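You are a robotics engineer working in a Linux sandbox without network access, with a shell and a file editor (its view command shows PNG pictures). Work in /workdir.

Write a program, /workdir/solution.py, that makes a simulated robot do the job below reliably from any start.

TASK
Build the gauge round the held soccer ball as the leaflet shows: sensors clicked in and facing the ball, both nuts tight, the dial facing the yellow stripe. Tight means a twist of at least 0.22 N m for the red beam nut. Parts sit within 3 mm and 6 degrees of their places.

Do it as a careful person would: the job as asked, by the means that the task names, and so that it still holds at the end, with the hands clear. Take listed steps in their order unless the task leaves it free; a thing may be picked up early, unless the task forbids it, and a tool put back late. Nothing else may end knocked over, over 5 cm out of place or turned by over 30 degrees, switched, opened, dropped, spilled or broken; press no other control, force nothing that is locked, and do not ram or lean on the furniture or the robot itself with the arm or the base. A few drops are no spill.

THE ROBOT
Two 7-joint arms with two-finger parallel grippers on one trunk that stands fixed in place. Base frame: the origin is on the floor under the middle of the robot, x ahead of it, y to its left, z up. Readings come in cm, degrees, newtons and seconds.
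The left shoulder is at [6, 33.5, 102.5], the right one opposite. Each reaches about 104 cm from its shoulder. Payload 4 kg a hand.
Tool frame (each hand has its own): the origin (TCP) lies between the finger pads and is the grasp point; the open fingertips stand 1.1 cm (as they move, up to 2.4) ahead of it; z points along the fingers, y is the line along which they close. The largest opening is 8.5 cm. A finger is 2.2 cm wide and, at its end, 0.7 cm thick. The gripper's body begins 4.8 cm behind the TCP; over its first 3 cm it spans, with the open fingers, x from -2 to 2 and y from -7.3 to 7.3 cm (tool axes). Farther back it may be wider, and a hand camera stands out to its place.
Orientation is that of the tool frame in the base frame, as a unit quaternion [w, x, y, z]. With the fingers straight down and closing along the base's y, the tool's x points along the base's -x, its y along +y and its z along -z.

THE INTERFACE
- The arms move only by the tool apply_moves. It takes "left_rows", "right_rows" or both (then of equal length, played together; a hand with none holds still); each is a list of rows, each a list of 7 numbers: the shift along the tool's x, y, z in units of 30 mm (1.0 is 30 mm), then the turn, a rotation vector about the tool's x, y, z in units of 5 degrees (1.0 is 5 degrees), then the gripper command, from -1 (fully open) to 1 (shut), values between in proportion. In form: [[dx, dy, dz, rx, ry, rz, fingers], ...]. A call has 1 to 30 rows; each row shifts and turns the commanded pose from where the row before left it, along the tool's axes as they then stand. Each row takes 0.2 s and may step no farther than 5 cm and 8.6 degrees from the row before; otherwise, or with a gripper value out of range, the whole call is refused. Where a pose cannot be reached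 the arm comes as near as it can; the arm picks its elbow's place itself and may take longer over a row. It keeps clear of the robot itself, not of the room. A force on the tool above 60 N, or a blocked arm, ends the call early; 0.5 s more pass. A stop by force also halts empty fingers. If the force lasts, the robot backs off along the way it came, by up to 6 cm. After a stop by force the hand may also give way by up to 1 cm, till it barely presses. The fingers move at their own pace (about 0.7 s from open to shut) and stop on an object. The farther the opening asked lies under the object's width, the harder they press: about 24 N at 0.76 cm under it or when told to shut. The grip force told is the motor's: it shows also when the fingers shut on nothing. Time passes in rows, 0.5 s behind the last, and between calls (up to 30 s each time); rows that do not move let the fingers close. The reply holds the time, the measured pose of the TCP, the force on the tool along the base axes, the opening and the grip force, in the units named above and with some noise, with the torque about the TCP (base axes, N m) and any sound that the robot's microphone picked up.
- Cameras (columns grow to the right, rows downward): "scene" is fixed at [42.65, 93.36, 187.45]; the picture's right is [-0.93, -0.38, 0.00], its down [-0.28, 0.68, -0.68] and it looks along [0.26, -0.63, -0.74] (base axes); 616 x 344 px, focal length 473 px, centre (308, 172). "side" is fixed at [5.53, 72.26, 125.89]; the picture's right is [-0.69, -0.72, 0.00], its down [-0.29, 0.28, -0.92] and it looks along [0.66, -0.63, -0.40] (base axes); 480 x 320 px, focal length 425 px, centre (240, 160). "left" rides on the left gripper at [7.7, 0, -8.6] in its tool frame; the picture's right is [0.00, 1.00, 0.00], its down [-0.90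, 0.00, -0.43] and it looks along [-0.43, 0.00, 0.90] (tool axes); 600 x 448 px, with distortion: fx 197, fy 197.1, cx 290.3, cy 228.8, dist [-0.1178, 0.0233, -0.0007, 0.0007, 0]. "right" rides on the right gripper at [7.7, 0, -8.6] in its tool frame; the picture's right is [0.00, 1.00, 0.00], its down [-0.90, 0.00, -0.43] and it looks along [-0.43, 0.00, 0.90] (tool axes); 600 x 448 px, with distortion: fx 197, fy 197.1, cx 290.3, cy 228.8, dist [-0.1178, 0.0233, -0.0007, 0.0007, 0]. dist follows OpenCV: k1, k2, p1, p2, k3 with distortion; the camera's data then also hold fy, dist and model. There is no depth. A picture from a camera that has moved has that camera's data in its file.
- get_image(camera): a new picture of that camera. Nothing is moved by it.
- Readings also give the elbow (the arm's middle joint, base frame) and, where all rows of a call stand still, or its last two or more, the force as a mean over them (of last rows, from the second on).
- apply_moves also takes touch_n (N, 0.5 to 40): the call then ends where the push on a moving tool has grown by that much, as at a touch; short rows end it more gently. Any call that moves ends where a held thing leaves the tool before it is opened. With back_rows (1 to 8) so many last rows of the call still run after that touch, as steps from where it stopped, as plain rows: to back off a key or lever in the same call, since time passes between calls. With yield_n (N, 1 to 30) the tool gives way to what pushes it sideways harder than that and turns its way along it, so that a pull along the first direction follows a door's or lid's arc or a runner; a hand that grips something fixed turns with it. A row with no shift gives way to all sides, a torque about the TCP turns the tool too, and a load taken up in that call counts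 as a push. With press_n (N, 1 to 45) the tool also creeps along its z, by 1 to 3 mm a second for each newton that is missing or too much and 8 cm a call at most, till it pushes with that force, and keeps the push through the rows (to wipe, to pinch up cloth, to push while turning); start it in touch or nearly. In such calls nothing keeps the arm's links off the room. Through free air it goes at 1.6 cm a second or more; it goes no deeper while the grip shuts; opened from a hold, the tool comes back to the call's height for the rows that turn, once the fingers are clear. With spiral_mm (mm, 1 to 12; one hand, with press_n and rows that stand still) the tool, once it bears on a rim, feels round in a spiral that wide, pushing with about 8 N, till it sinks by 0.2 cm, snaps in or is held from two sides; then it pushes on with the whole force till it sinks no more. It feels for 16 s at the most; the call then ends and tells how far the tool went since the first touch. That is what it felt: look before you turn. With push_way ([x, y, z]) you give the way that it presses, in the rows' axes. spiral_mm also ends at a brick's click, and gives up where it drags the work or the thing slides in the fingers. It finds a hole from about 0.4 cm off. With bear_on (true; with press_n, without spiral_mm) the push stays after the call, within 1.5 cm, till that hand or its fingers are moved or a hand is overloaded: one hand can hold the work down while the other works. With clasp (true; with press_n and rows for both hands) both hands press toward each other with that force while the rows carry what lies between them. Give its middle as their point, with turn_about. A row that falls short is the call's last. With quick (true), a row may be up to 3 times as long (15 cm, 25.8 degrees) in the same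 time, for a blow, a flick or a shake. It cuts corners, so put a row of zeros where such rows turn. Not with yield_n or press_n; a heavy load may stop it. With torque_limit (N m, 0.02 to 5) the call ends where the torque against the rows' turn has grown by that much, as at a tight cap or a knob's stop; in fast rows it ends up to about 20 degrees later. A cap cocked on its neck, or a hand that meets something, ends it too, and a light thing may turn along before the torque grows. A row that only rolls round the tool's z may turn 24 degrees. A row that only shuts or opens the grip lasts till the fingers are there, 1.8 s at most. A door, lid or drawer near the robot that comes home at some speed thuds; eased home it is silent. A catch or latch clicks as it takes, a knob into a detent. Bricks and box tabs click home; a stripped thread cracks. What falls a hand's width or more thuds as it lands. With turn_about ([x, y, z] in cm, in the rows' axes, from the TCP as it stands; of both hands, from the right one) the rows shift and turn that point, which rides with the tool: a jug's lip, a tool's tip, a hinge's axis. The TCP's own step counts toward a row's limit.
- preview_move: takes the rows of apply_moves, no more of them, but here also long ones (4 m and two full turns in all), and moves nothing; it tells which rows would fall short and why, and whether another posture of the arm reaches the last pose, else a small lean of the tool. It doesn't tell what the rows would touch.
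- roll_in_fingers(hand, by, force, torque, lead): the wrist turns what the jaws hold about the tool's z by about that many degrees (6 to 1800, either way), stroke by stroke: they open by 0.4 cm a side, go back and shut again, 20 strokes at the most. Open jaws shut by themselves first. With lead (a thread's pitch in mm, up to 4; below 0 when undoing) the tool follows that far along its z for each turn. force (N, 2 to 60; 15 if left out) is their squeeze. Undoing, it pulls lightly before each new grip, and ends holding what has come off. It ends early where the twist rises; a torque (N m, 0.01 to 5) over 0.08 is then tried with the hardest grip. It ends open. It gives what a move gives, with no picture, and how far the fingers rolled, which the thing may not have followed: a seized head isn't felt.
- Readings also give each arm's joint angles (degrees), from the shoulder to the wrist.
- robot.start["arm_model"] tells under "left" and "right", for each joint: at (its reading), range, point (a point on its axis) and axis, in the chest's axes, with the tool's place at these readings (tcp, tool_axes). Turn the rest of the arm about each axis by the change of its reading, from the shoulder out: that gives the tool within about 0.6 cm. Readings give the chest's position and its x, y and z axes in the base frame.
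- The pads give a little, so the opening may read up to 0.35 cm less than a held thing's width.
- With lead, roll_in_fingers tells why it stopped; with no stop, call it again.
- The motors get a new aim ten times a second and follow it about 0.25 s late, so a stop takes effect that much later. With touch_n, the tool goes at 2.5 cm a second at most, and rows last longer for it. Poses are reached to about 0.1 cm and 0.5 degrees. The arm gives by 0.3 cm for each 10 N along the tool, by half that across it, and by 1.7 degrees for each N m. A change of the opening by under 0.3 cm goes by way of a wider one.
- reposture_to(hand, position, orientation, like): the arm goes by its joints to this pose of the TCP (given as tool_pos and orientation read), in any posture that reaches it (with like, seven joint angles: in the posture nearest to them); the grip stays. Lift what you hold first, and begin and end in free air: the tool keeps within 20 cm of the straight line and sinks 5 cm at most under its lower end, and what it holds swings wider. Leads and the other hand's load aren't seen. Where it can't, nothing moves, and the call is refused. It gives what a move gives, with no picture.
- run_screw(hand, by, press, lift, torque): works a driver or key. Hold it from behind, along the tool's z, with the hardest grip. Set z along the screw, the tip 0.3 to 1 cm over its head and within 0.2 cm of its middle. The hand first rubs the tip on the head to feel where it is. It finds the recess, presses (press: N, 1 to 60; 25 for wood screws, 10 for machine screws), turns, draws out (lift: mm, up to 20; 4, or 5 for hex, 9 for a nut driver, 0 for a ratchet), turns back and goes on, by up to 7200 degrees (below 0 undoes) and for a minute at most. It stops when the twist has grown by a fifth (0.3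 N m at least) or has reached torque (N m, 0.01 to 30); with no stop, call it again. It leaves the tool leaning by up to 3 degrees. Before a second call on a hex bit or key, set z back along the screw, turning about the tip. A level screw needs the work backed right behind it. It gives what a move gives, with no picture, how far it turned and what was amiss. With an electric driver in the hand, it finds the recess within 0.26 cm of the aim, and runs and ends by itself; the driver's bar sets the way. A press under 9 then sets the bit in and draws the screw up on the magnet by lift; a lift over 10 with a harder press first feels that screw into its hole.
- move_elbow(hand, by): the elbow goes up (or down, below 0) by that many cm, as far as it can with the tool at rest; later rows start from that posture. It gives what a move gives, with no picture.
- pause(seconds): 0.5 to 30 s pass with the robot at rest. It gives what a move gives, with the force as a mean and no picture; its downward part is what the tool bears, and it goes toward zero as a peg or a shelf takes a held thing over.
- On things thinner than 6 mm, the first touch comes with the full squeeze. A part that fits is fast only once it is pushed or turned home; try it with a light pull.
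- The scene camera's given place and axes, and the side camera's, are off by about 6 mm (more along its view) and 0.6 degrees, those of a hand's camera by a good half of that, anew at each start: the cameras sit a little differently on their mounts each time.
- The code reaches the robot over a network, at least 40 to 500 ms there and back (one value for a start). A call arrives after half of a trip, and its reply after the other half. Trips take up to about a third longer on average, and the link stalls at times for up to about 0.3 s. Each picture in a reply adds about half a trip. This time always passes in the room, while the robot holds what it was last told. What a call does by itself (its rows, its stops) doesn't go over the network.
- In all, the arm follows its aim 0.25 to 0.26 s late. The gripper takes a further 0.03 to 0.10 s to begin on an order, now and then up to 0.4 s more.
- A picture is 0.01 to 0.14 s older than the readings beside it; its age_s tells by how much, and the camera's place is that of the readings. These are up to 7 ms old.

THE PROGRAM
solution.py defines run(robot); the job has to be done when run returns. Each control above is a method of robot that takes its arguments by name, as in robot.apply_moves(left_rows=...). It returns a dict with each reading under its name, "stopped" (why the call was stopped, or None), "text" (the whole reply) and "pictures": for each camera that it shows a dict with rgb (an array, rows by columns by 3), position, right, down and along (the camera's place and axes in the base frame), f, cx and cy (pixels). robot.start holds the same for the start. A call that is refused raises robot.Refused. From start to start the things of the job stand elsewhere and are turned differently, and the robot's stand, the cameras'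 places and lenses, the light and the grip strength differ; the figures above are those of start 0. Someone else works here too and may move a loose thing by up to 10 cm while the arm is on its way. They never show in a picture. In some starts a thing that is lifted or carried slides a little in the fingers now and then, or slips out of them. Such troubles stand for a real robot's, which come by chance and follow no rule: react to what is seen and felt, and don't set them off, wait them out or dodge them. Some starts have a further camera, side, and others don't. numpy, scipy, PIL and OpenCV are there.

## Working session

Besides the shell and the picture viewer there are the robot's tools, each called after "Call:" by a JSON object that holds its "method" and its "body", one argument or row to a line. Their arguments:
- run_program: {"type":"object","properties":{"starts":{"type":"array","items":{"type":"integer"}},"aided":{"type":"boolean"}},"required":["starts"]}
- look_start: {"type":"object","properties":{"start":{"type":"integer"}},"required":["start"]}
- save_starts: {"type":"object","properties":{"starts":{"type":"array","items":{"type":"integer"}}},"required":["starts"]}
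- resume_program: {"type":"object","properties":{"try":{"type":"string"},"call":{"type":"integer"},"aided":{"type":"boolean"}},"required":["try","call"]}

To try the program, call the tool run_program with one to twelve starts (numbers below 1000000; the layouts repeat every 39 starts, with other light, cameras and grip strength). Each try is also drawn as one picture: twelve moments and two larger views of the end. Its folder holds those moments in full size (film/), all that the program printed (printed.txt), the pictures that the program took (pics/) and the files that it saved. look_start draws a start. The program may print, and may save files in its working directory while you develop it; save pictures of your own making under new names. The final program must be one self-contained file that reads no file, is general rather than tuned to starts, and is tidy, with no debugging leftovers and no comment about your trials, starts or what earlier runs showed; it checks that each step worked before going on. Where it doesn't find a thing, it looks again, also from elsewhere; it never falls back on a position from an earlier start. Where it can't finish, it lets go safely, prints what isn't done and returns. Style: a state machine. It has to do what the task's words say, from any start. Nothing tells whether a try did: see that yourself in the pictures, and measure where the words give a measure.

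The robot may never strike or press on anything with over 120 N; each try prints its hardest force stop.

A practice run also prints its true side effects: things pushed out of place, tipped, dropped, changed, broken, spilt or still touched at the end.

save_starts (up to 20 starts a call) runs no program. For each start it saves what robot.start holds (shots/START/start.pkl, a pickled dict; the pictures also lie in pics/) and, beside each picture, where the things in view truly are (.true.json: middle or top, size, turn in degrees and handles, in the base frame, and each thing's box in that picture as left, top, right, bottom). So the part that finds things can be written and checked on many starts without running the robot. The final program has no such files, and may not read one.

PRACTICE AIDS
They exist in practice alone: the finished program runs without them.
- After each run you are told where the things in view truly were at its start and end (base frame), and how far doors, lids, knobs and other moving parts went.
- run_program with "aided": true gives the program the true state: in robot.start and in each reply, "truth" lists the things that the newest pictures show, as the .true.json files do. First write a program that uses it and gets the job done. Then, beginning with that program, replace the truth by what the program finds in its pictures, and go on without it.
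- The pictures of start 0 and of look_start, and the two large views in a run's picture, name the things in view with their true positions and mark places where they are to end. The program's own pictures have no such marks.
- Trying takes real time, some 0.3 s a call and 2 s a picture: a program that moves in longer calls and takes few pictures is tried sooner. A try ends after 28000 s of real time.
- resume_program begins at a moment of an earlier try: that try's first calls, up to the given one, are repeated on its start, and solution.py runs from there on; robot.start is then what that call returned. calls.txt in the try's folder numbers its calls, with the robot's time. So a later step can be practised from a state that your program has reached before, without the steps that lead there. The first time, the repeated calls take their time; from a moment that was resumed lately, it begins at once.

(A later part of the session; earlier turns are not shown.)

Call:
{"method": "run_program", "body": {
  "starts": [16,17,18,19,20,21,22,23,24],
  "aided": true
}}

```text
start 16: the program ran to its end; ended at 1343 s after 605 calls; force stops 0; side effects: none; picture: runs/021_start16/film.png
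truly, at the start (base frame, cm): profile post middle [69.7, 18.7, 75.5], turned -87.0 degrees; square spacer middle [83.2, -34.2, 77.0], turned -77.0 degrees; sensor carrier middle [66.6, -39.1, 75.3], turned -112.0 degrees; profile post middle [73.4, 24.7, 75.5], turned -92.0 degrees; square spacer middle [87.0, -47.6, 77.0], turned -74.0 degrees; sensor carrier middle [71.3, -54.1, 75.3], turned -70.0 degrees; gauge beam middle [77.3, 36.7, 74.8], turned -20.0 degrees; gauge bush middle [57.0, 1.5, 75.2], turned -106.0 degrees; dial gauge middle [56.0, -48.6, 80.4], turned -93.0 degrees; distance sensor middle [56.6, -36.5, 79.3], turned -93.0 degrees; red beam nut middle [56.8, 9.8, 74.9], turned -74.0 degrees; distance sensor middle [56.3, -42.0, 79.3], turned -93.0 degrees; red beam nut middle [56.2, -29.1, 74.9], turned -94.0 degrees; soccer ball middle [71.8, -9.8, 90.1], turned 150.0 degrees; gauge block middle [56.3, -42.5, 76.1], turned -93.0 degrees
truly, at the end (base frame, cm): profile post middle [71.8, 7.7, 90.5], turned -90.0 degrees; square spacer middle [71.8, -27.3, 83.2], turned -90.0 degrees; sensor carrier middle [71.8, 5.9, 87.5], turned -90.0 degrees; profile post middle [71.8, -27.3, 90.5], turned -90.0 degrees; square spacer middle [71.8, 7.7, 83.2], turned -90.0 degrees; sensor carrier middle [71.8, -25.5, 87.5], turned 90.0 degrees; gauge beam middle [71.8, -9.8, 103.8], turned -90.0 degrees; gauge bush middle [71.8, -9.7, 104.4], turned -105.0 degrees; dial gauge middle [71.8, -9.7, 107.0], turned -90.0 degrees; distance sensor middle [71.8, -22.9, 89.8], turned 92.0 degrees; red beam nut middle [71.8, 7.7, 105.5], turned -95.0 degrees; distance sensor middle [71.8, 3.3, 89.8], turned -91.0 degrees; red beam nut middle [71.8, -27.3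, 105.5], turned -156.0 degrees; gauge block middle [56.3, -42.5, 76.1], turned -93.0 degrees
right post: the fingers met something on their way to it
left post: it does not go into its place
The gauge is built.

start 17: the program ran to its end; ended at 1541 s after 628 calls; force stops 0; side effects: none; picture: runs/021_start17/film.png
truly, at the start (base frame, cm): profile post middle [72.2, 18.9, 75.5], turned -91.0 degrees; square spacer middle [82.0, -34.7, 77.0], turned -123.0 degrees; sensor carrier middle [67.5, -37.9, 75.3], turned -82.0 degrees; profile post middle [78.0, 26.5, 75.5], turned -93.0 degrees; square spacer middle [83.7, -44.0, 77.0], turned -98.0 degrees; sensor carrier middle [67.1, -49.0, 75.3], turned -85.0 degrees; gauge beam middle [76.9, 33.5, 74.8], turned -3.0 degrees; gauge bush middle [55.6, 2.9, 75.2], turned -122.0 degrees; dial gauge middle [57.4, -55.1, 80.4], turned -97.0 degrees; distance sensor middle [58.9, -43.1, 79.3], turned -97.0 degrees; red beam nut middle [57.3, 11.6, 74.9], turned -79.0 degrees; distance sensor middle [58.2, -48.5, 79.3], turned -97.0 degrees; red beam nut middle [59.7, -30.7, 74.9], turned -113.0 degrees; soccer ball middle [71.8, -9.8, 90.1], turned 150.0 degrees
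truly, at the end (base frame, cm): profile post middle [71.8, -27.3, 90.5], turned -90.0 degrees; square spacer middle [71.8, 7.7, 83.2], turned 180.0 degrees; sensor carrier middle [71.8, 5.9, 87.5], turned -91.0 degrees; profile post middle [71.8, 7.7, 90.5], turned -91.0 degrees; square spacer middle [71.8, -27.4, 83.2], turned -90.0 degrees; sensor carrier middle [71.8, -25.5, 87.5], turned 90.0 degrees; gauge beam middle [71.8, -9.8, 103.8], turned -90.0 degrees; gauge bush middle [71.9, -9.8, 104.4], turned 90.0 degrees; dial gauge middle [71.9, -9.8, 107.0], turned -91.0 degrees; distance sensor middle [71.8, -22.9, 89.8], turned 91.0 degrees; red beam nut middle [71.8, 7.7, 105.5], turned -87.0 degrees; distance sensor middle [71.8, 3.3, 89.8], turned -92.0 degrees; red beam nut middle [71.8, -27.3, 105.5], turned 4.0 degrees; gauge block middle [58.1, -49.0, 76.1], turned -97.0 degrees
left spacer: the right arm finds no way to its next place
left spacer: the right arm finds no way to its next place
right nut: it is not between the fingers
left nut: stopped in row 12 (left hand): the held thing left the tool; the commanded pose is now the measured one
bush: stopped in row 10 (right hand): the held thing left the tool; the commanded pose is now the measured one
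bush: there is no way to take it to its place
The gauge is built.

start 18: the program ran to its end; ended at 440 s after 144 calls; force stops 0; side effects: none; picture: runs/021_start18/film.png
truly, at the start (base frame, cm): profile post middle [76.9, 18.1, 75.5], turned -91.0 degrees; square spacer middle [82.6, -31.0, 77.0], turned -105.0 degrees; sensor carrier middle [65.4, -38.5, 75.3], turned -95.0 degrees; profile post middle [73.9, 24.6, 75.5], turned -88.0 degrees; square spacer middle [77.6, -49.6, 77.0], turned -59.0 degrees; sensor carrier middle [69.2, -55.8, 75.3], turned -111.0 degrees; gauge beam middle [74.2, 32.2, 74.8], turned -2.0 degrees; gauge bush middle [55.8, 1.0, 75.2], turned -55.0 degrees; dial gauge middle [56.4, -53.5, 80.4], turned -92.0 degrees; distance sensor middle [56.9, -41.4, 79.3], turned -92.0 degrees; red beam nut middle [55.1, 12.3, 74.9], turned -97.0 degrees; distance sensor middle [56.7, -46.9, 79.3], turned -92.0 degrees; red beam nut middle [58.3, -30.4, 74.9], turned -76.0 degrees; soccer ball middle [71.8, -9.8, 90.1], turned 150.0 degrees; gauge block middle [56.7, -47.4, 76.1], turned -92.0 degrees
truly, at the end (base frame, cm): profile post middle [71.8, 7.7, 90.5], turned -90.0 degrees; square spacer middle [82.6, -31.0, 77.0], turned -105.0 degrees; sensor carrier middle [65.4, -38.5, 75.3], turned -95.0 degrees; profile post middle [71.8, -27.3, 90.5], turned -90.0 degrees; square spacer middle [71.8, -27.3, 83.2], turned 0.0 degrees; sensor carrier middle [69.2, -55.8, 75.3], turned -111.0 degrees; gauge beam middle [74.2, 32.2, 74.8], turned -2.0 degrees; gauge bush middle [55.8, 1.0, 75.2], turned -55.0 degrees; dial gauge middle [56.4, -53.5, 80.4], turned -92.0 degrees; distance sensor middle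 [56.9, -41.4, 79.3], turned -92.0 degrees; red beam nut middle [55.1, 12.3, 74.9], turned -97.0 degrees; distance sensor middle [56.7, -46.9, 79.3], turned -92.0 degrees; red beam nut middle [58.3, -30.4, 74.9], turned -76.0 degrees; gauge block middle [56.7, -47.4, 76.1], turned -92.0 degrees
right spacer: the right arm finds no way to its next place
right spacer: the right arm finds no way to its next place
left spacer: there is no way to take it to its place
left spacer: the right arm finds no way to its next place
left spacer: there is no way to take it to its place
left spacer: there is no way to take it to its place
left spacer: there is no way to take it to its place
left spacer: the right arm finds no way to its next place
left spacer: there is no way to take it to its place
left spacer: the right arm finds no way to its next place
left spacer: there is no way to take it to its place
Not done: left spacer, right carrier, left carrier, right sensor, left sensor, beam, right nut, left nut, bush, dial

start 19: the program ran to its end; ended at 1372 s after 692 calls; force stops 0; side effects: frame nut0 on the floor; picture: runs/021_start19/film.png
truly, at the start (base frame, cm): profile post middle [77.3, 17.9, 75.5], turned -82.0 degrees; square spacer middle [80.2, -39.5, 77.0], turned -87.0 degrees; sensor carrier middle [67.4, -39.6, 75.3], turned -92.0 degrees; profile post middle [72.1, 26.0, 75.5], turned -91.0 degrees; square spacer middle [74.7, -49.2, 77.0], turned -103.0 degrees; sensor carrier middle [67.7, -54.2, 75.3], turned -89.0 degrees; gauge beam middle [73.4, 32.8, 74.8], turned 5.0 degrees; gauge bush middle [58.7, -0.9, 75.2], turned -118.0 degrees; dial gauge middle [58.8, -53.4, 80.4], turned -93.0 degrees; distance sensor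 middle [59.4, -41.3, 79.3], turned -93.0 degrees; red beam nut middle [56.6, 10.0, 74.9], turned -63.0 degrees; distance sensor middle [59.1, -46.8, 79.3], turned -93.0 degrees; red beam nut middle [56.3, -32.0, 74.9], turned -76.0 degrees; soccer ball middle [71.8, -9.8, 90.1], turned 150.0 degrees; gauge block middle [59.1, -47.3, 76.1], turned -93.0 degrees
truly, at the end (base frame, cm): profile post middle [71.8, -27.3, 90.5], turned -90.0 degrees; square spacer middle [71.8, -27.3, 83.2], turned -90.0 degrees; sensor carrier middle [71.8, 5.9, 87.5], turned -90.0 degrees; profile post middle [71.8, 7.7, 90.5], turned -90.0 degrees; square spacer middle [71.8, 7.7, 83.2], turned 0.0 degrees; sensor carrier middle [71.8, -25.5, 87.5], turned 90.0 degrees; gauge beam middle [71.8, -9.9, 103.8], turned -90.0 degrees; gauge bush middle [58.7, -0.9, 75.2], turned -118.0 degrees; dial gauge middle [58.8, -53.4, 80.4], turned -93.0 degrees; distance sensor middle [71.8, -22.9, 89.8], turned 91.0 degrees; red beam nut middle [25.3, 5.5, 0.9], turned 120.0 degrees; distance sensor middle [71.8, 3.3, 89.8], turned -91.0 degrees; red beam nut middle [71.8, -27.3, 105.5], turned -101.0 degrees; gauge block middle [59.1, -47.3, 76.1], turned -93.0 degrees
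left post: stopped in row 26 (left hand): the held thing left the tool; the commanded pose is now the measured one
left spacer: stopped in row 24 (right hand): the held thing left the tool; the commanded pose is now the measured one
left carrier: the right arm finds no way to its next place
left nut: stopped in row 10 (left hand): the held thing left the tool; the commanded pose is now the measured one
left nut: the part is not to be seen
left nut: the part is not to be seen
left nut: the part is not to be seen
Not done: left nut, bush, dial

start 20: the program ran to its end; ended at 402 s after 136 calls; force stops 0; side effects: none; picture: runs/021_start20/film.png
truly, at the start (base frame, cm): profile post middle [72.0, 17.6, 75.5], turned -83.0 degrees; square spacer middle [83.9, -39.7, 77.0], turned -101.0 degrees; sensor carrier middle [65.1, -37.9, 75.3], turned -86.0 degrees; profile post middle [77.5, 25.0, 75.5], turned -87.0 degrees; square spacer middle [79.4, -48.5, 77.0], turned -103.0 degrees; sensor carrier middle [66.4, -51.3, 75.3], turned -74.0 degrees; gauge beam middle [72.7, 32.8, 74.8], turned -2.0 degrees; gauge bush middle [60.7, -0.2, 75.2], turned -75.0 degrees; dial gauge middle [56.1, -51.8, 80.4], turned -91.0 degrees; distance sensor middle [56.3, -39.7, 79.3], turned -91.0 degrees; red beam nut middle [56.8, 10.4, 74.9], turned -89.0 degrees; distance sensor middle [56.2, -45.2, 79.3], turned -91.0 degrees; red beam nut middle [59.5, -30.0, 74.9], turned -78.0 degrees; soccer ball middle [71.8, -9.8, 90.1], turned 150.0 degrees; gauge block middle [56.2, -45.7, 76.1], turned -91.0 degrees
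truly, at the end (base frame, cm): profile post middle [71.8, -27.3, 90.5], turned -90.0 degrees; square spacer middle [103.0, -32.0, 76.0], turned -90.0 degrees; sensor carrier middle [65.1, -37.9, 75.3], turned -86.0 degrees; profile post middle [71.8, 7.7, 90.5], turned -90.0 degrees; square spacer middle [71.8, -27.3, 83.2], turned -90.0 degrees; sensor carrier middle [66.4, -51.3, 75.3], turned -74.0 degrees; gauge beam middle [72.7, 32.8, 74.8], turned -2.0 degrees; gauge bush middle [60.7, -0.2, 75.2], turned -75.0 degrees; dial gauge middle [56.1, -51.8, 80.4], turned -91.0 degrees; distance sensor middle [56.3, -39.7, 79.3], turned -91.0 degrees; red beam nut middle [56.8, 10.4, 74.9], turned -89.0 degrees; distance sensor middle [56.2, -45.2, 79.3], turned -91.0 degrees; red beam nut middle [59.5, -30.0, 74.9], turned -78.0 degrees; gauge block middle [56.2, -45.7, 76.1], turned -91.0 degrees
right spacer: stopped in row 21 (right hand): the held thing left the tool; the commanded pose is now the measured one
left spacer: there is no way to take it to its place
left spacer: there is no way to take it to its place
left spacer: there is no way to take it to its place
left spacer: the right arm finds no way to its next place
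left spacer: there is no way to take it to its place
left spacer: the right arm finds no way to its next place
left spacer: there is no way to take it to its place
left spacer: the right arm finds no way to its next place
left spacer: the right arm finds no way to its next place
Not done: left spacer, right carrier, left carrier, right sensor, left sensor, beam, right nut, left nut, bush, dial

start 21: the program ran to its end; ended at 1272 s after 499 calls; force stops 0; side effects: none; picture: runs/021_start21/film.png
truly, at the start (base frame, cm): profile post middle [74.0, 18.6, 75.5], turned -93.0 degrees; square spacer middle [80.9, -41.4, 77.0], turned -121.0 degrees; sensor carrier middle [68.2, -39.9, 75.3], turned -95.0 degrees; profile post middle [74.7, 24.2, 75.5], turned -90.0 degrees; square spacer middle [80.9, -49.3, 77.0], turned -112.0 degrees; sensor carrier middle [65.9, -54.2, 75.3], turned -86.0 degrees; gauge beam middle [77.3, 30.9, 74.8], turned -2.0 degrees; gauge bush middle [58.7, -1.9, 75.2], turned -75.0 degrees; dial gauge middle [58.2, -49.6, 80.4], turned -86.0 degrees; distance sensor middle [57.3, -37.5, 79.3], turned -86.0 degrees; red beam nut middle [57.3, 9.7, 74.9], turned -95.0 degrees; distance sensor middle [57.7, -43.0, 79.3], turned -86.0 degrees; red beam nut middle [58.0, -29.3, 74.9], turned -93.0 degrees; soccer ball middle [71.8, -9.8, 90.1], turned 150.0 degrees; gauge block middle [57.8, -43.5, 76.1], turned -86.0 degrees
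truly, at the end (base frame, cm): profile post middle [71.8, -27.3, 90.5], turned -90.0 degrees; square spacer middle [71.8, -27.3, 83.2], turned -90.0 degrees; sensor carrier middle [71.8, 5.9, 87.5], turned -91.0 degrees; profile post middle [71.8, 7.7, 90.5], turned -91.0 degrees; square spacer middle [71.8, 7.7, 83.2], turned -90.0 degrees; sensor carrier middle [71.8, -25.5, 87.5], turned 90.0 degrees; gauge beam middle [71.7, -9.8, 103.8], turned -90.0 degrees; gauge bush middle [71.7, -9.7, 104.4], turned -75.0 degrees; dial gauge middle [71.8, -9.8, 107.0], turned -91.0 degrees; distance sensor middle [71.8, -22.9, 89.8], turned 91.0 degrees; red beam nut middle [71.8, 7.6, 105.5], turned -115.0 degrees; distance sensor middle [71.8, 3.3, 89.8], turned -92.0 degrees; red beam nut middle [71.8, -27.3, 105.5], turned -128.0 degrees; gauge block middle [57.8, -43.5, 76.1], turned -86.0 degrees
right carrier: the right arm finds no way to its next place
The gauge is built.

start 22: the program ran to its end; ended at 1450 s after 647 calls; force stops 0; side effects: none; picture: runs/021_start22/film.png
truly, at the start (base frame, cm): profile post middle [74.6, 17.3, 75.5], turned -87.0 degrees; square spacer middle [78.2, -39.4, 77.0], turned -103.0 degrees; sensor carrier middle [64.8, -39.3, 75.3], turned -86.0 degrees; profile post middle [69.3, 27.0, 75.5], turned -81.0 degrees; square spacer middle [86.0, -36.7, 77.0], turned -80.0 degrees; sensor carrier middle [65.9, -55.2, 75.3], turned -107.0 degrees; gauge beam middle [72.0, 36.7, 74.8], turned 3.0 degrees; gauge bush middle [61.2, 2.9, 75.2], turned -93.0 degrees; dial gauge middle [56.5, -49.2, 80.4], turned -87.0 degrees; distance sensor middle [55.9, -37.1, 79.3], turned -87.0 degrees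; red beam nut middle [57.1, 10.4, 74.9], turned -70.0 degrees; distance sensor middle [56.2, -42.6, 79.3], turned -87.0 degrees; red beam nut middle [57.4, -29.7, 74.9], turned -87.0 degrees; soccer ball middle [71.8, -9.8, 90.1], turned 150.0 degrees; gauge block middle [56.2, -43.1, 76.1], turned -87.0 degrees
truly, at the end (base frame, cm): profile post middle [71.8, -27.3, 90.5], turned -91.0 degrees; square spacer middle [71.8, -27.3, 83.2], turned -90.0 degrees; sensor carrier middle [71.8, -25.5, 87.5], turned 89.0 degrees; profile post middle [71.8, 7.6, 90.5], turned -90.0 degrees; square spacer middle [71.8, 7.7, 83.2], turned -90.0 degrees; sensor carrier middle [71.8, 5.9, 87.5], turned -90.0 degrees; gauge beam middle [71.8, -9.8, 103.8], turned -90.0 degrees; gauge bush middle [71.8, -9.7, 104.4], turned -101.0 degrees; dial gauge middle [71.9, -9.7, 107.0], turned -89.0 degrees; distance sensor middle [71.8, -22.9, 89.8], turned 90.0 degrees; red beam nut middle [71.8, 7.6, 105.5], turned -95.0 degrees; distance sensor middle [71.8, 3.3, 89.8], turned -92.0 degrees; red beam nut middle [71.8, -27.3, 105.5], turned -5.0 degrees; gauge block middle [56.2, -43.1, 76.1], turned -88.0 degrees
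left carrier: stopped in row 10 (left hand): the held thing left the tool; the commanded pose is now the measured one
bush: stopped in row 7 (left hand): the held thing left the tool; the commanded pose is now the measured one
bush: stopped in row 9 (right hand): the held thing left the tool; the commanded pose is now the measured one
The gauge is built.

start 23: the program ran to its end; ended at 1373 s after 644 calls; force stops 0; side effects: none; picture: runs/021_start23/film.png
truly, at the start (base frame, cm): profile post middle [68.0, 16.9, 75.5], turned -82.0 degrees; square spacer middle [81.0, -39.4, 77.0], turned -109.0 degrees; sensor carrier middle [67.6, -37.4, 75.3], turned -89.0 degrees; profile post middle [75.7, 29.3, 75.5], turned -90.0 degrees; square spacer middle [76.9, -48.4, 77.0], turned -111.0 degrees; sensor carrier middle [69.9, -54.3, 75.3], turned -83.0 degrees; gauge beam middle [74.5, 35.6, 74.8], turned -5.0 degrees; gauge bush middle [58.4, -1.0, 75.2], turned -95.0 degrees; dial gauge middle [57.3, -49.4, 80.4], turned -96.0 degrees; distance sensor middle [58.5, -37.3, 79.3], turned -96.0 degrees; red beam nut middle [58.3, 9.2, 74.9], turned -90.0 degrees; distance sensor middle [57.9, -42.8, 79.3], turned -96.0 degrees; red beam nut middle [59.7, -29.1, 74.9], turned -92.0 degrees; soccer ball middle [71.8, -9.8, 90.1], turned 150.0 degrees; gauge block middle [57.9, -43.3, 76.1], turned -96.0 degrees
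truly, at the end (base frame, cm): profile post middle [71.8, -27.3, 90.5], turned -91.0 degrees; square spacer middle [71.8, 7.7, 83.2], turned -90.0 degrees; sensor carrier middle [71.8, 5.9, 87.5], turned -91.0 degrees; profile post middle [71.8, 7.7, 90.5], turned -91.0 degrees; square spacer middle [71.8, -27.3, 83.2], turned -90.0 degrees; sensor carrier middle [71.8, -25.5, 87.5], turned 89.0 degrees; gauge beam middle [71.8, -9.7, 103.8], turned -90.0 degrees; gauge bush middle [71.8, -9.8, 104.4], turned -94.0 degrees; dial gauge middle [98.3, -23.0, 75.0], turned -4.0 degrees; distance sensor middle [71.9, -22.9, 89.8], turned 90.0 degrees; red beam nut middle [71.8, 7.7, 105.5], turned -149.0 degrees; distance sensor middle [71.8, 3.3, 89.8], turned -91.0 degrees; red beam nut middle [71.8, -27.3, 105.5], turned -123.0 degrees; gauge block middle [57.9, -43.3, 76.1], turned -96.0 degrees
right post: stopped in row 8 (left hand): the held thing left the tool; the commanded pose is now the measured one
left spacer: the right arm fell short
dial: it is not to be seen where it was left
dial: there is no way to take it to its place
dial: there is no way to take it to its place
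dial: there is no way to take it to its place
dial: there is no way to take it to its place
dial: there is no way to take it to its place
dial: there is no way to take it to its place
dial: there is no way to take it to its place
dial: there is no way to take it to its place
Not done: dial

start 24: the program ran to its end; ended at 983 s after 438 calls; force stops 0; side effects: frame carrier1 on the floor; picture: runs/021_start24/film.png
truly, at the start (base frame, cm): profile post middle [70.3, 17.9, 75.5], turned -83.0 degrees; square spacer middle [85.5, -36.4, 77.0], turned -77.0 degrees; sensor carrier middle [68.3, -38.5, 75.3], turned -93.0 degrees; profile post middle [74.8, 25.6, 75.5], turned -88.0 degrees; square spacer middle [83.1, -44.0, 77.0], turned -118.0 degrees; sensor carrier middle [72.4, -54.6, 75.3], turned -102.0 degrees; gauge beam middle [75.6, 32.0, 74.8], turned -4.0 degrees; gauge bush middle [58.3, 1.8, 75.2], turned -117.0 degrees; dial gauge middle [57.7, -51.9, 80.4], turned -96.0 degrees; distance sensor middle [59.0, -39.9, 79.3], turned -96.0 degrees; red beam nut middle [61.4, 9.8, 74.9], turned -104.0 degrees; distance sensor middle [58.4, -45.3, 79.3], turned -96.0 degrees; red beam nut middle [59.1, -32.2, 74.9], turned -95.0 degrees; soccer ball middle [71.8, -9.8, 90.1], turned 150.0 degrees
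truly, at the end (base frame, cm): profile post middle [71.8, -27.3, 90.5], turned -90.0 degrees; square spacer middle [71.9, 7.8, 83.2], turned -90.0 degrees; sensor carrier middle [71.8, -25.5, 87.5], turned 90.0 degrees; profile post middle [71.8, 7.7, 90.5], turned -90.0 degrees; square spacer middle [71.8, -27.3, 83.2], turned -90.0 degrees; sensor carrier middle [-5.8, -48.2, 1.3], turned -162.0 degrees; gauge beam middle [75.6, 32.0, 74.8], turned -4.0 degrees; gauge bush middle [58.3, 1.8, 75.2], turned -117.0 degrees; dial gauge middle [57.7, -51.9, 80.4], turned -96.0 degrees; distance sensor middle [59.0, -39.9, 79.3], turned -96.0 degrees; red beam nut middle [61.4, 9.8, 74.9], turned -104.0 degrees; distance sensor middle [58.4, -45.3, 79.3], turned -96.0 degrees; red beam nut middle [59.1, -32.2, 74.9], turned -95.0 degrees; gauge block middle [58.4, -45.8, 76.1], turned -96.0 degrees
left post: stopped in row 16 (left hand): the held thing left the tool; the commanded pose is now the measured one
right carrier: the right arm finds no way to its next place
right carrier: the right arm finds no way to its next place
left carrier: stopped in row 12 (left hand): the held thing left the tool; the commanded pose is now the measured one
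left carrier: the part is not to be seen
left carrier: the part is not to be seen
left carrier: the part is not to be seen
Not done: left carrier, right sensor, left sensor, beam, right nut, left nut, bush, dial
```

```bash
cd /workdir && cat lg.py && for s in 16 17 18 19 20 21 22 23 24; do echo "== $s"; grep -n -B3 -A1 "held thing left" runs/021_start$s/log.txt | cut -c1-260 | grep -v SETBACK; done
```

```text
import sys,re
# lg.py run [from call] [to call] [all]
f=sys.argv[1]; a=int(sys.argv[2]) if len(sys.argv)>2 else 0; b=int(sys.argv[3]) if len(sys.argv)>3 else 1e9; n=0
for l in open(f'/workdir/runs/{f}/log.txt'):
    m=re.match(r'\s+#(\d+)',l)
    if m: n=int(m[1])
    if n<a or n>b: continue
    if len(sys.argv)<5 and ((' repos ' in l and 'stopped' not in l) or ' picture ' in l or 'preview' in l or 'strain' in l or l.startswith('==')): continue
    l=l.rstrip().replace("the force on the tool changed by as much as was asked; cp now lies on the row's line, as far along as the tool got",'TOUCH').replace('stopped in ','').replace(' (left hand)','').replace(' (right hand)','').replace('; cp is now the measured one','').replace("'",'').replace(', ',' ')
    if 'J' not in sys.argv: l=re.sub(r' J\[.*?\]','',l)
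    print(re.sub(r' +',' ',l)[:230])
== 16
== 17
840-  #448 t1076.7 l apply1 {'touch_n': 6} p[56.8  11.27 77.04] F[-0.3, 0.4, 0.7] T[-0.03, -0.02, -0.01] w5.2/0.1 J[34, 53, -14, 102, 80, 51, -142]  
841-  #449 t1078.5 l apply1  p[56.8  11.28 77.04] F[0.02, -0.05, 0.15] T[-0.03, 0.0, 0.0] w3.33/28.1 J[34, 53, -14, 102, 80, 51, -142]  
842-== left nut/bring n 449 cpu 184 mem 317
843:  #450 t1081.5 l apply20  p[60.94 11.21 94.36] F[-0.9, -1.1, 1.9] T[0.02, -0.02, 0.02] w0.03/23.7 J[27, 37, -21, 91, 63, 60, -110] stopped in row 12 (left hand): the held thing left the tool; cp is now the measured one 
845-== left nut/recover n 450 cpu 184 mem 317
--
981-  #538 t1343.8 r apply1 {'touch_n': 6} p[55.42  1.65 77.25] F[-0.2, -0.1, -0.7] T[0.03, -0.03, 0.01] w4.43/0.1 J[7, 61, -5, 103, -100, 52, 163]  
982-  #539 t1345.1 r apply1  p[55.42  1.65 77.26] F[-0.1, -0.08, -0.01] T[-0.01, 0.0, -0.01] w2.59/28.4 J[7, 61, -5, 103, -100, 52, 163]  
983-== bush/bring n 539 cpu 202 mem 317
984:  #540 t1347.7 r apply23  p[53.54  2.39 89.82] F[-0.5, -0.1, 3.7] T[-0.29, 0.01, -0.02] w0.0/23.6 J[8, 44, -6, 109, -94, 50, 149] stopped in row 10 (right hand): the held thing left the tool; cp is now the measured one 
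986-== bush/recover n 540 cpu 202 mem 317
== 18
== 19
128-  match between [-0.   -0.01  0.  ][-0. -0.  0.] sup 0.64 n 176 sc 0.77 ERR [-0.2  -0.07 -0.02] tilt 90/90
129-  #68 t133.3 l apply1  p[70.58 25.95 76.89] F[0.11, 0.23, 0.39] T[0.03, -0.16, 0.01] w3.02/31.3 J[12, 62, 14, 56, -14, 64, 2]  
130-== left post/bring n 68 cpu 55 mem 256
131:  #69 t139.0 l apply28  p[70.29  9.19 97.82] F[0.2, 0.2, 0.4] T[0.0, 0.04, -0.03] w0.0/25.1 J[58, 47, 35, 114, -34, -44, -8] stopped in row 26 (left hand): the held thing left the tool; cp is now the measured one 
133-== left post/recover n 69 cpu 55 mem 256
--
251-  match between [ 0.01  0.   -0.  ][-0.  -0.  -0.1] sup 0.92 n 254 sc 0.64 ERR [-0.15  0.02  0.  ] tilt 0/0
252-  #127 t258.5 r apply1  p[ 73.95 -49.05  79.12] F[0.01, 0.01, 0.06] T[-0.01, -0.01, -0.02] w4.01/30.1 J[-10, 57, 5, 109, 3, -46, -5]  
253-== left spacer/bring n 127 cpu 77 mem 256
254:  #128 t263.9 r apply30  p[ 77.15 -18.77 109.79] F[-1.2, 1.7, 0.6] T[-0.16, 0.02, -0.23] w0.02/24.6 J[41, 29, 36, 92, -11, 4, -8] stopped in row 24 (right hand): the held thing left the tool; cp is now the measured one heard: thud, thud
256-== left spacer/recover n 128 cpu 77 mem 256
--
910-  match between [-0.01 -0.02 -0.  ][0. 0. 0.] sup 0.82 n 77 sc 0.76 ERR [-0.21 -0.11 -0.03] tilt 0/0
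911-  #496 t1068.0 l apply1  p[55.58  9.48 77.07] F[-0.01, 0.18, 0.02] T[-0.02, 0.02, 0.01] w3.37/30.9 J[50, 52, 6, 100, 62, 40, -134]  
912-== left nut/bring n 496 cpu 174 mem 320
913:  #497 t1070.5 l apply20  p[58.58  5.63 88.11] F[0.5, 1.2, 3.6] T[-0.12, 0.24, 0.02] w0.02/21.7 J[46, 42, -1, 92, 56, 49, -114] stopped in row 10 (left hand): the held thing left the tool; cp is now the measured one heard: thud
915-== left nut/recover n 497 cpu 174 mem 320
== 20
181-  #93 t203.7 r apply1 {'touch_n': 6} p[ 83.31 -39.52  79.34] F[0.4, 0.2, -0.7] T[-0.01, 0.03, -0.03] w5.84/0.1 J[11, 63, 21, 93, -2, -31, -21]  
182-  #94 t205.7 r apply1  p[ 83.39 -39.52  79.26] F[0.0, -0.21, -0.09] T[-0.02, 0.0, 0.05] w4.01/21.5 J[12, 63, 22, 92, -2, -31, -21]  
183-== right spacer/bring n 94 cpu 62 mem 255
184:  #95 t211.2 r apply21  p[ 71.24 -27.22 112.13] F[-0.1, 0.0, 0.1] T[0.0, -0.01, -0.01] w0.0/15.9 J[28, 16, 24, 104, 12, 2, -20] stopped in row 21 (right hand): the held thing left the tool; cp is now the measured one heard: thud, thud
186-== right spacer/recover n 95 cpu 62 mem 255
== 21
== 22
425-  #227 t477.7 l apply2 {'touch_n': 6} p[ 56.19 -17.69  76.93] F[-0.4, 0.0, -1.0] T[0.02, 0.01, -0.03] w6.14/0.0 J[65, 62, 16, 102, -22, -40, -9]  
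426-  #228 t479.4 l apply1  p[ 56.16 -17.65  76.92] F[0.07, 0.1, -0.09] T[0.02, 0.0, -0.02] w4.39/25.0 J[65, 62, 16, 103, -22, -40, -9]  
427-== left carrier/bring n 228 cpu 100 mem 255
428:  #229 t481.9 l apply28  p[ 55.58 -16.93  88.82] F[0.3, 0.1, 0.3] T[0.05, 0.04, 0.01] w0.0/19.4 J[64, 46, 17, 108, -18, -30, -4] stopped in row 10 (left hand): the held thing left the tool; cp is now the measured one 
430-== left carrier/recover n 229 cpu 100 mem 255
--
984-  #567 t1293.9 l apply1 {'touch_n': 6} p[60.91  4.45 77.26] F[-0.2, 0.0, -0.8] T[-0.01, 0.01, -0.01] w4.42/0.1 J[-7, 65, -16, 91, 104, -47, -32]  
985-  #568 t1295.4 l apply1  p[60.94  4.46 77.28] F[-0.01, 0.11, 0.18] T[0.0, 0.03, 0.0] w2.51/24.5 J[-7, 65, -16, 91, 104, -47, -32]  
986-== bush/bring n 568 cpu 159 mem 317
987:  #569 t1297.4 l apply21  p[60.77  3.91 83.7 ] F[-0.3, 0.1, -0.1] T[0.1, -0.01, -0.03] w0.02/20.1 J[-6, 57, -15, 94, 105, -48, -38] stopped in row 7 (left hand): the held thing left the tool; cp is now the measured one 
989-== bush/recover n 569 cpu 159 mem 317
--
1050-  #599 t1362.6 r apply2 {'touch_n': 6} p[60.36  3.23 77.59] F[0.0, -0.2, 0.2] T[0.02, 0.01, -0.05] w4.41/0.1 J[45, 58, -9, 83, 70, 48, -122]  
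1051-  #600 t1363.8 r apply1  p[60.31  3.21 77.62] F[-0.16, 0.25, 0.06] T[-0.03, -0.01, -0.01] w2.56/24.7 J[45, 58, -9, 83, 70, 48, -122]  
1052-== bush/bring n 600 cpu 169 mem 317
1053:  #601 t1366.3 r apply21  p[58.78  5.01 88.76] F[0.9, 0.9, 3.0] T[0.0, 0.19, -0.04] w0.0/15.7 J[44, 46, -14, 84, 64, 53, -108] stopped in row 9 (right hand): the held thing left the tool; cp is now the measured one 
1055-== bush/recover n 601 cpu 169 mem 317
== 23
83-  match between [ 0.   -0.01 -0.  ][ 0. -0.  0.] sup 0.78 n 215 sc 0.72 ERR [ 0.11 -0.19 -0.03] tilt 90/90
84-  #45 t85.0 l apply1  p[66.8  16.6  76.84] F[-0.13, 0.31, 0.17] T[-0.02, 0.12, -0.08] w2.96/37.1 J[2, 63, -32, 62, 32, 63, -42]  
85-== right post/bring n 45 cpu 52 mem 256
86:  #46 t87.1 l apply30  p[66.12 15.12 83.21] F[0.3, -3.0, 2.9] T[0.3, 0.04, -0.01] w0.0/27.1 J[2, 56, -33, 64, 32, 65, -43] stopped in row 8 (left hand): the held thing left the tool; cp is now the measured one 
88-== right post/recover n 46 cpu 52 mem 256
== 24
129-  #68 t146.3 l apply1 {'touch_n': 6} p[71.7  25.43 77.04] F[1.1, 0.2, 0.9] T[0.0, 0.01, -0.01] w4.76/0.0 J[12, 63, 14, 53, -14, 65, -1]  
130-  #69 t147.7 l apply1  p[71.7  25.42 77.05] F[0.1, 0.04, 0.23] T[-0.05, 0.04, -0.04] w2.98/28.7 J[12, 63, 14, 53, -14, 65, -1]  
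131-== left post/bring n 69 cpu 55 mem 256
132:  #70 t151.4 l apply27  p[76.43 19.21 87.23] F[0.2, -2.4, 0.2] T[0.11, -0.05, 0.07] w0.0/23.1 J[26, 46, 19, 85, -15, 16, -4] stopped in row 16 (left hand): the held thing left the tool; cp is now the measured one heard: thud
134-== left post/recover n 70 cpu 55 mem 256
--
476-  #240 t555.5 l apply1 {'touch_n': 6} p[ 56.24 -24.91  76.81] F[-0.1, -0.4, 0.0] T[-0.04, 0.0, 0.03] w6.16/0.0 J[29, 82, -57, 87, 146, 68, -116]  
477-  #241 t557.4 l apply1  p[ 56.24 -24.92  76.84] F[-0.08, 0.28, 0.14] T[-0.01, -0.01, -0.04] w4.37/28.6 J[29, 82, -57, 87, 146, 68, -116]  
478-== left carrier/bring n 241 cpu 129 mem 256
479:  #242 t560.4 l apply30  p[ 60.44 -23.13  95.07] F[0.2, 0.0, 2.8] T[0.1, 0.29, -0.09] w0.0/22.4 J[20, 64, -65, 88, 129, 57, -97] stopped in row 12 (left hand): the held thing left the tool; cp is now the measured one heard: thud
481-== left carrier/recover n 242 cpu 129 mem 256
```

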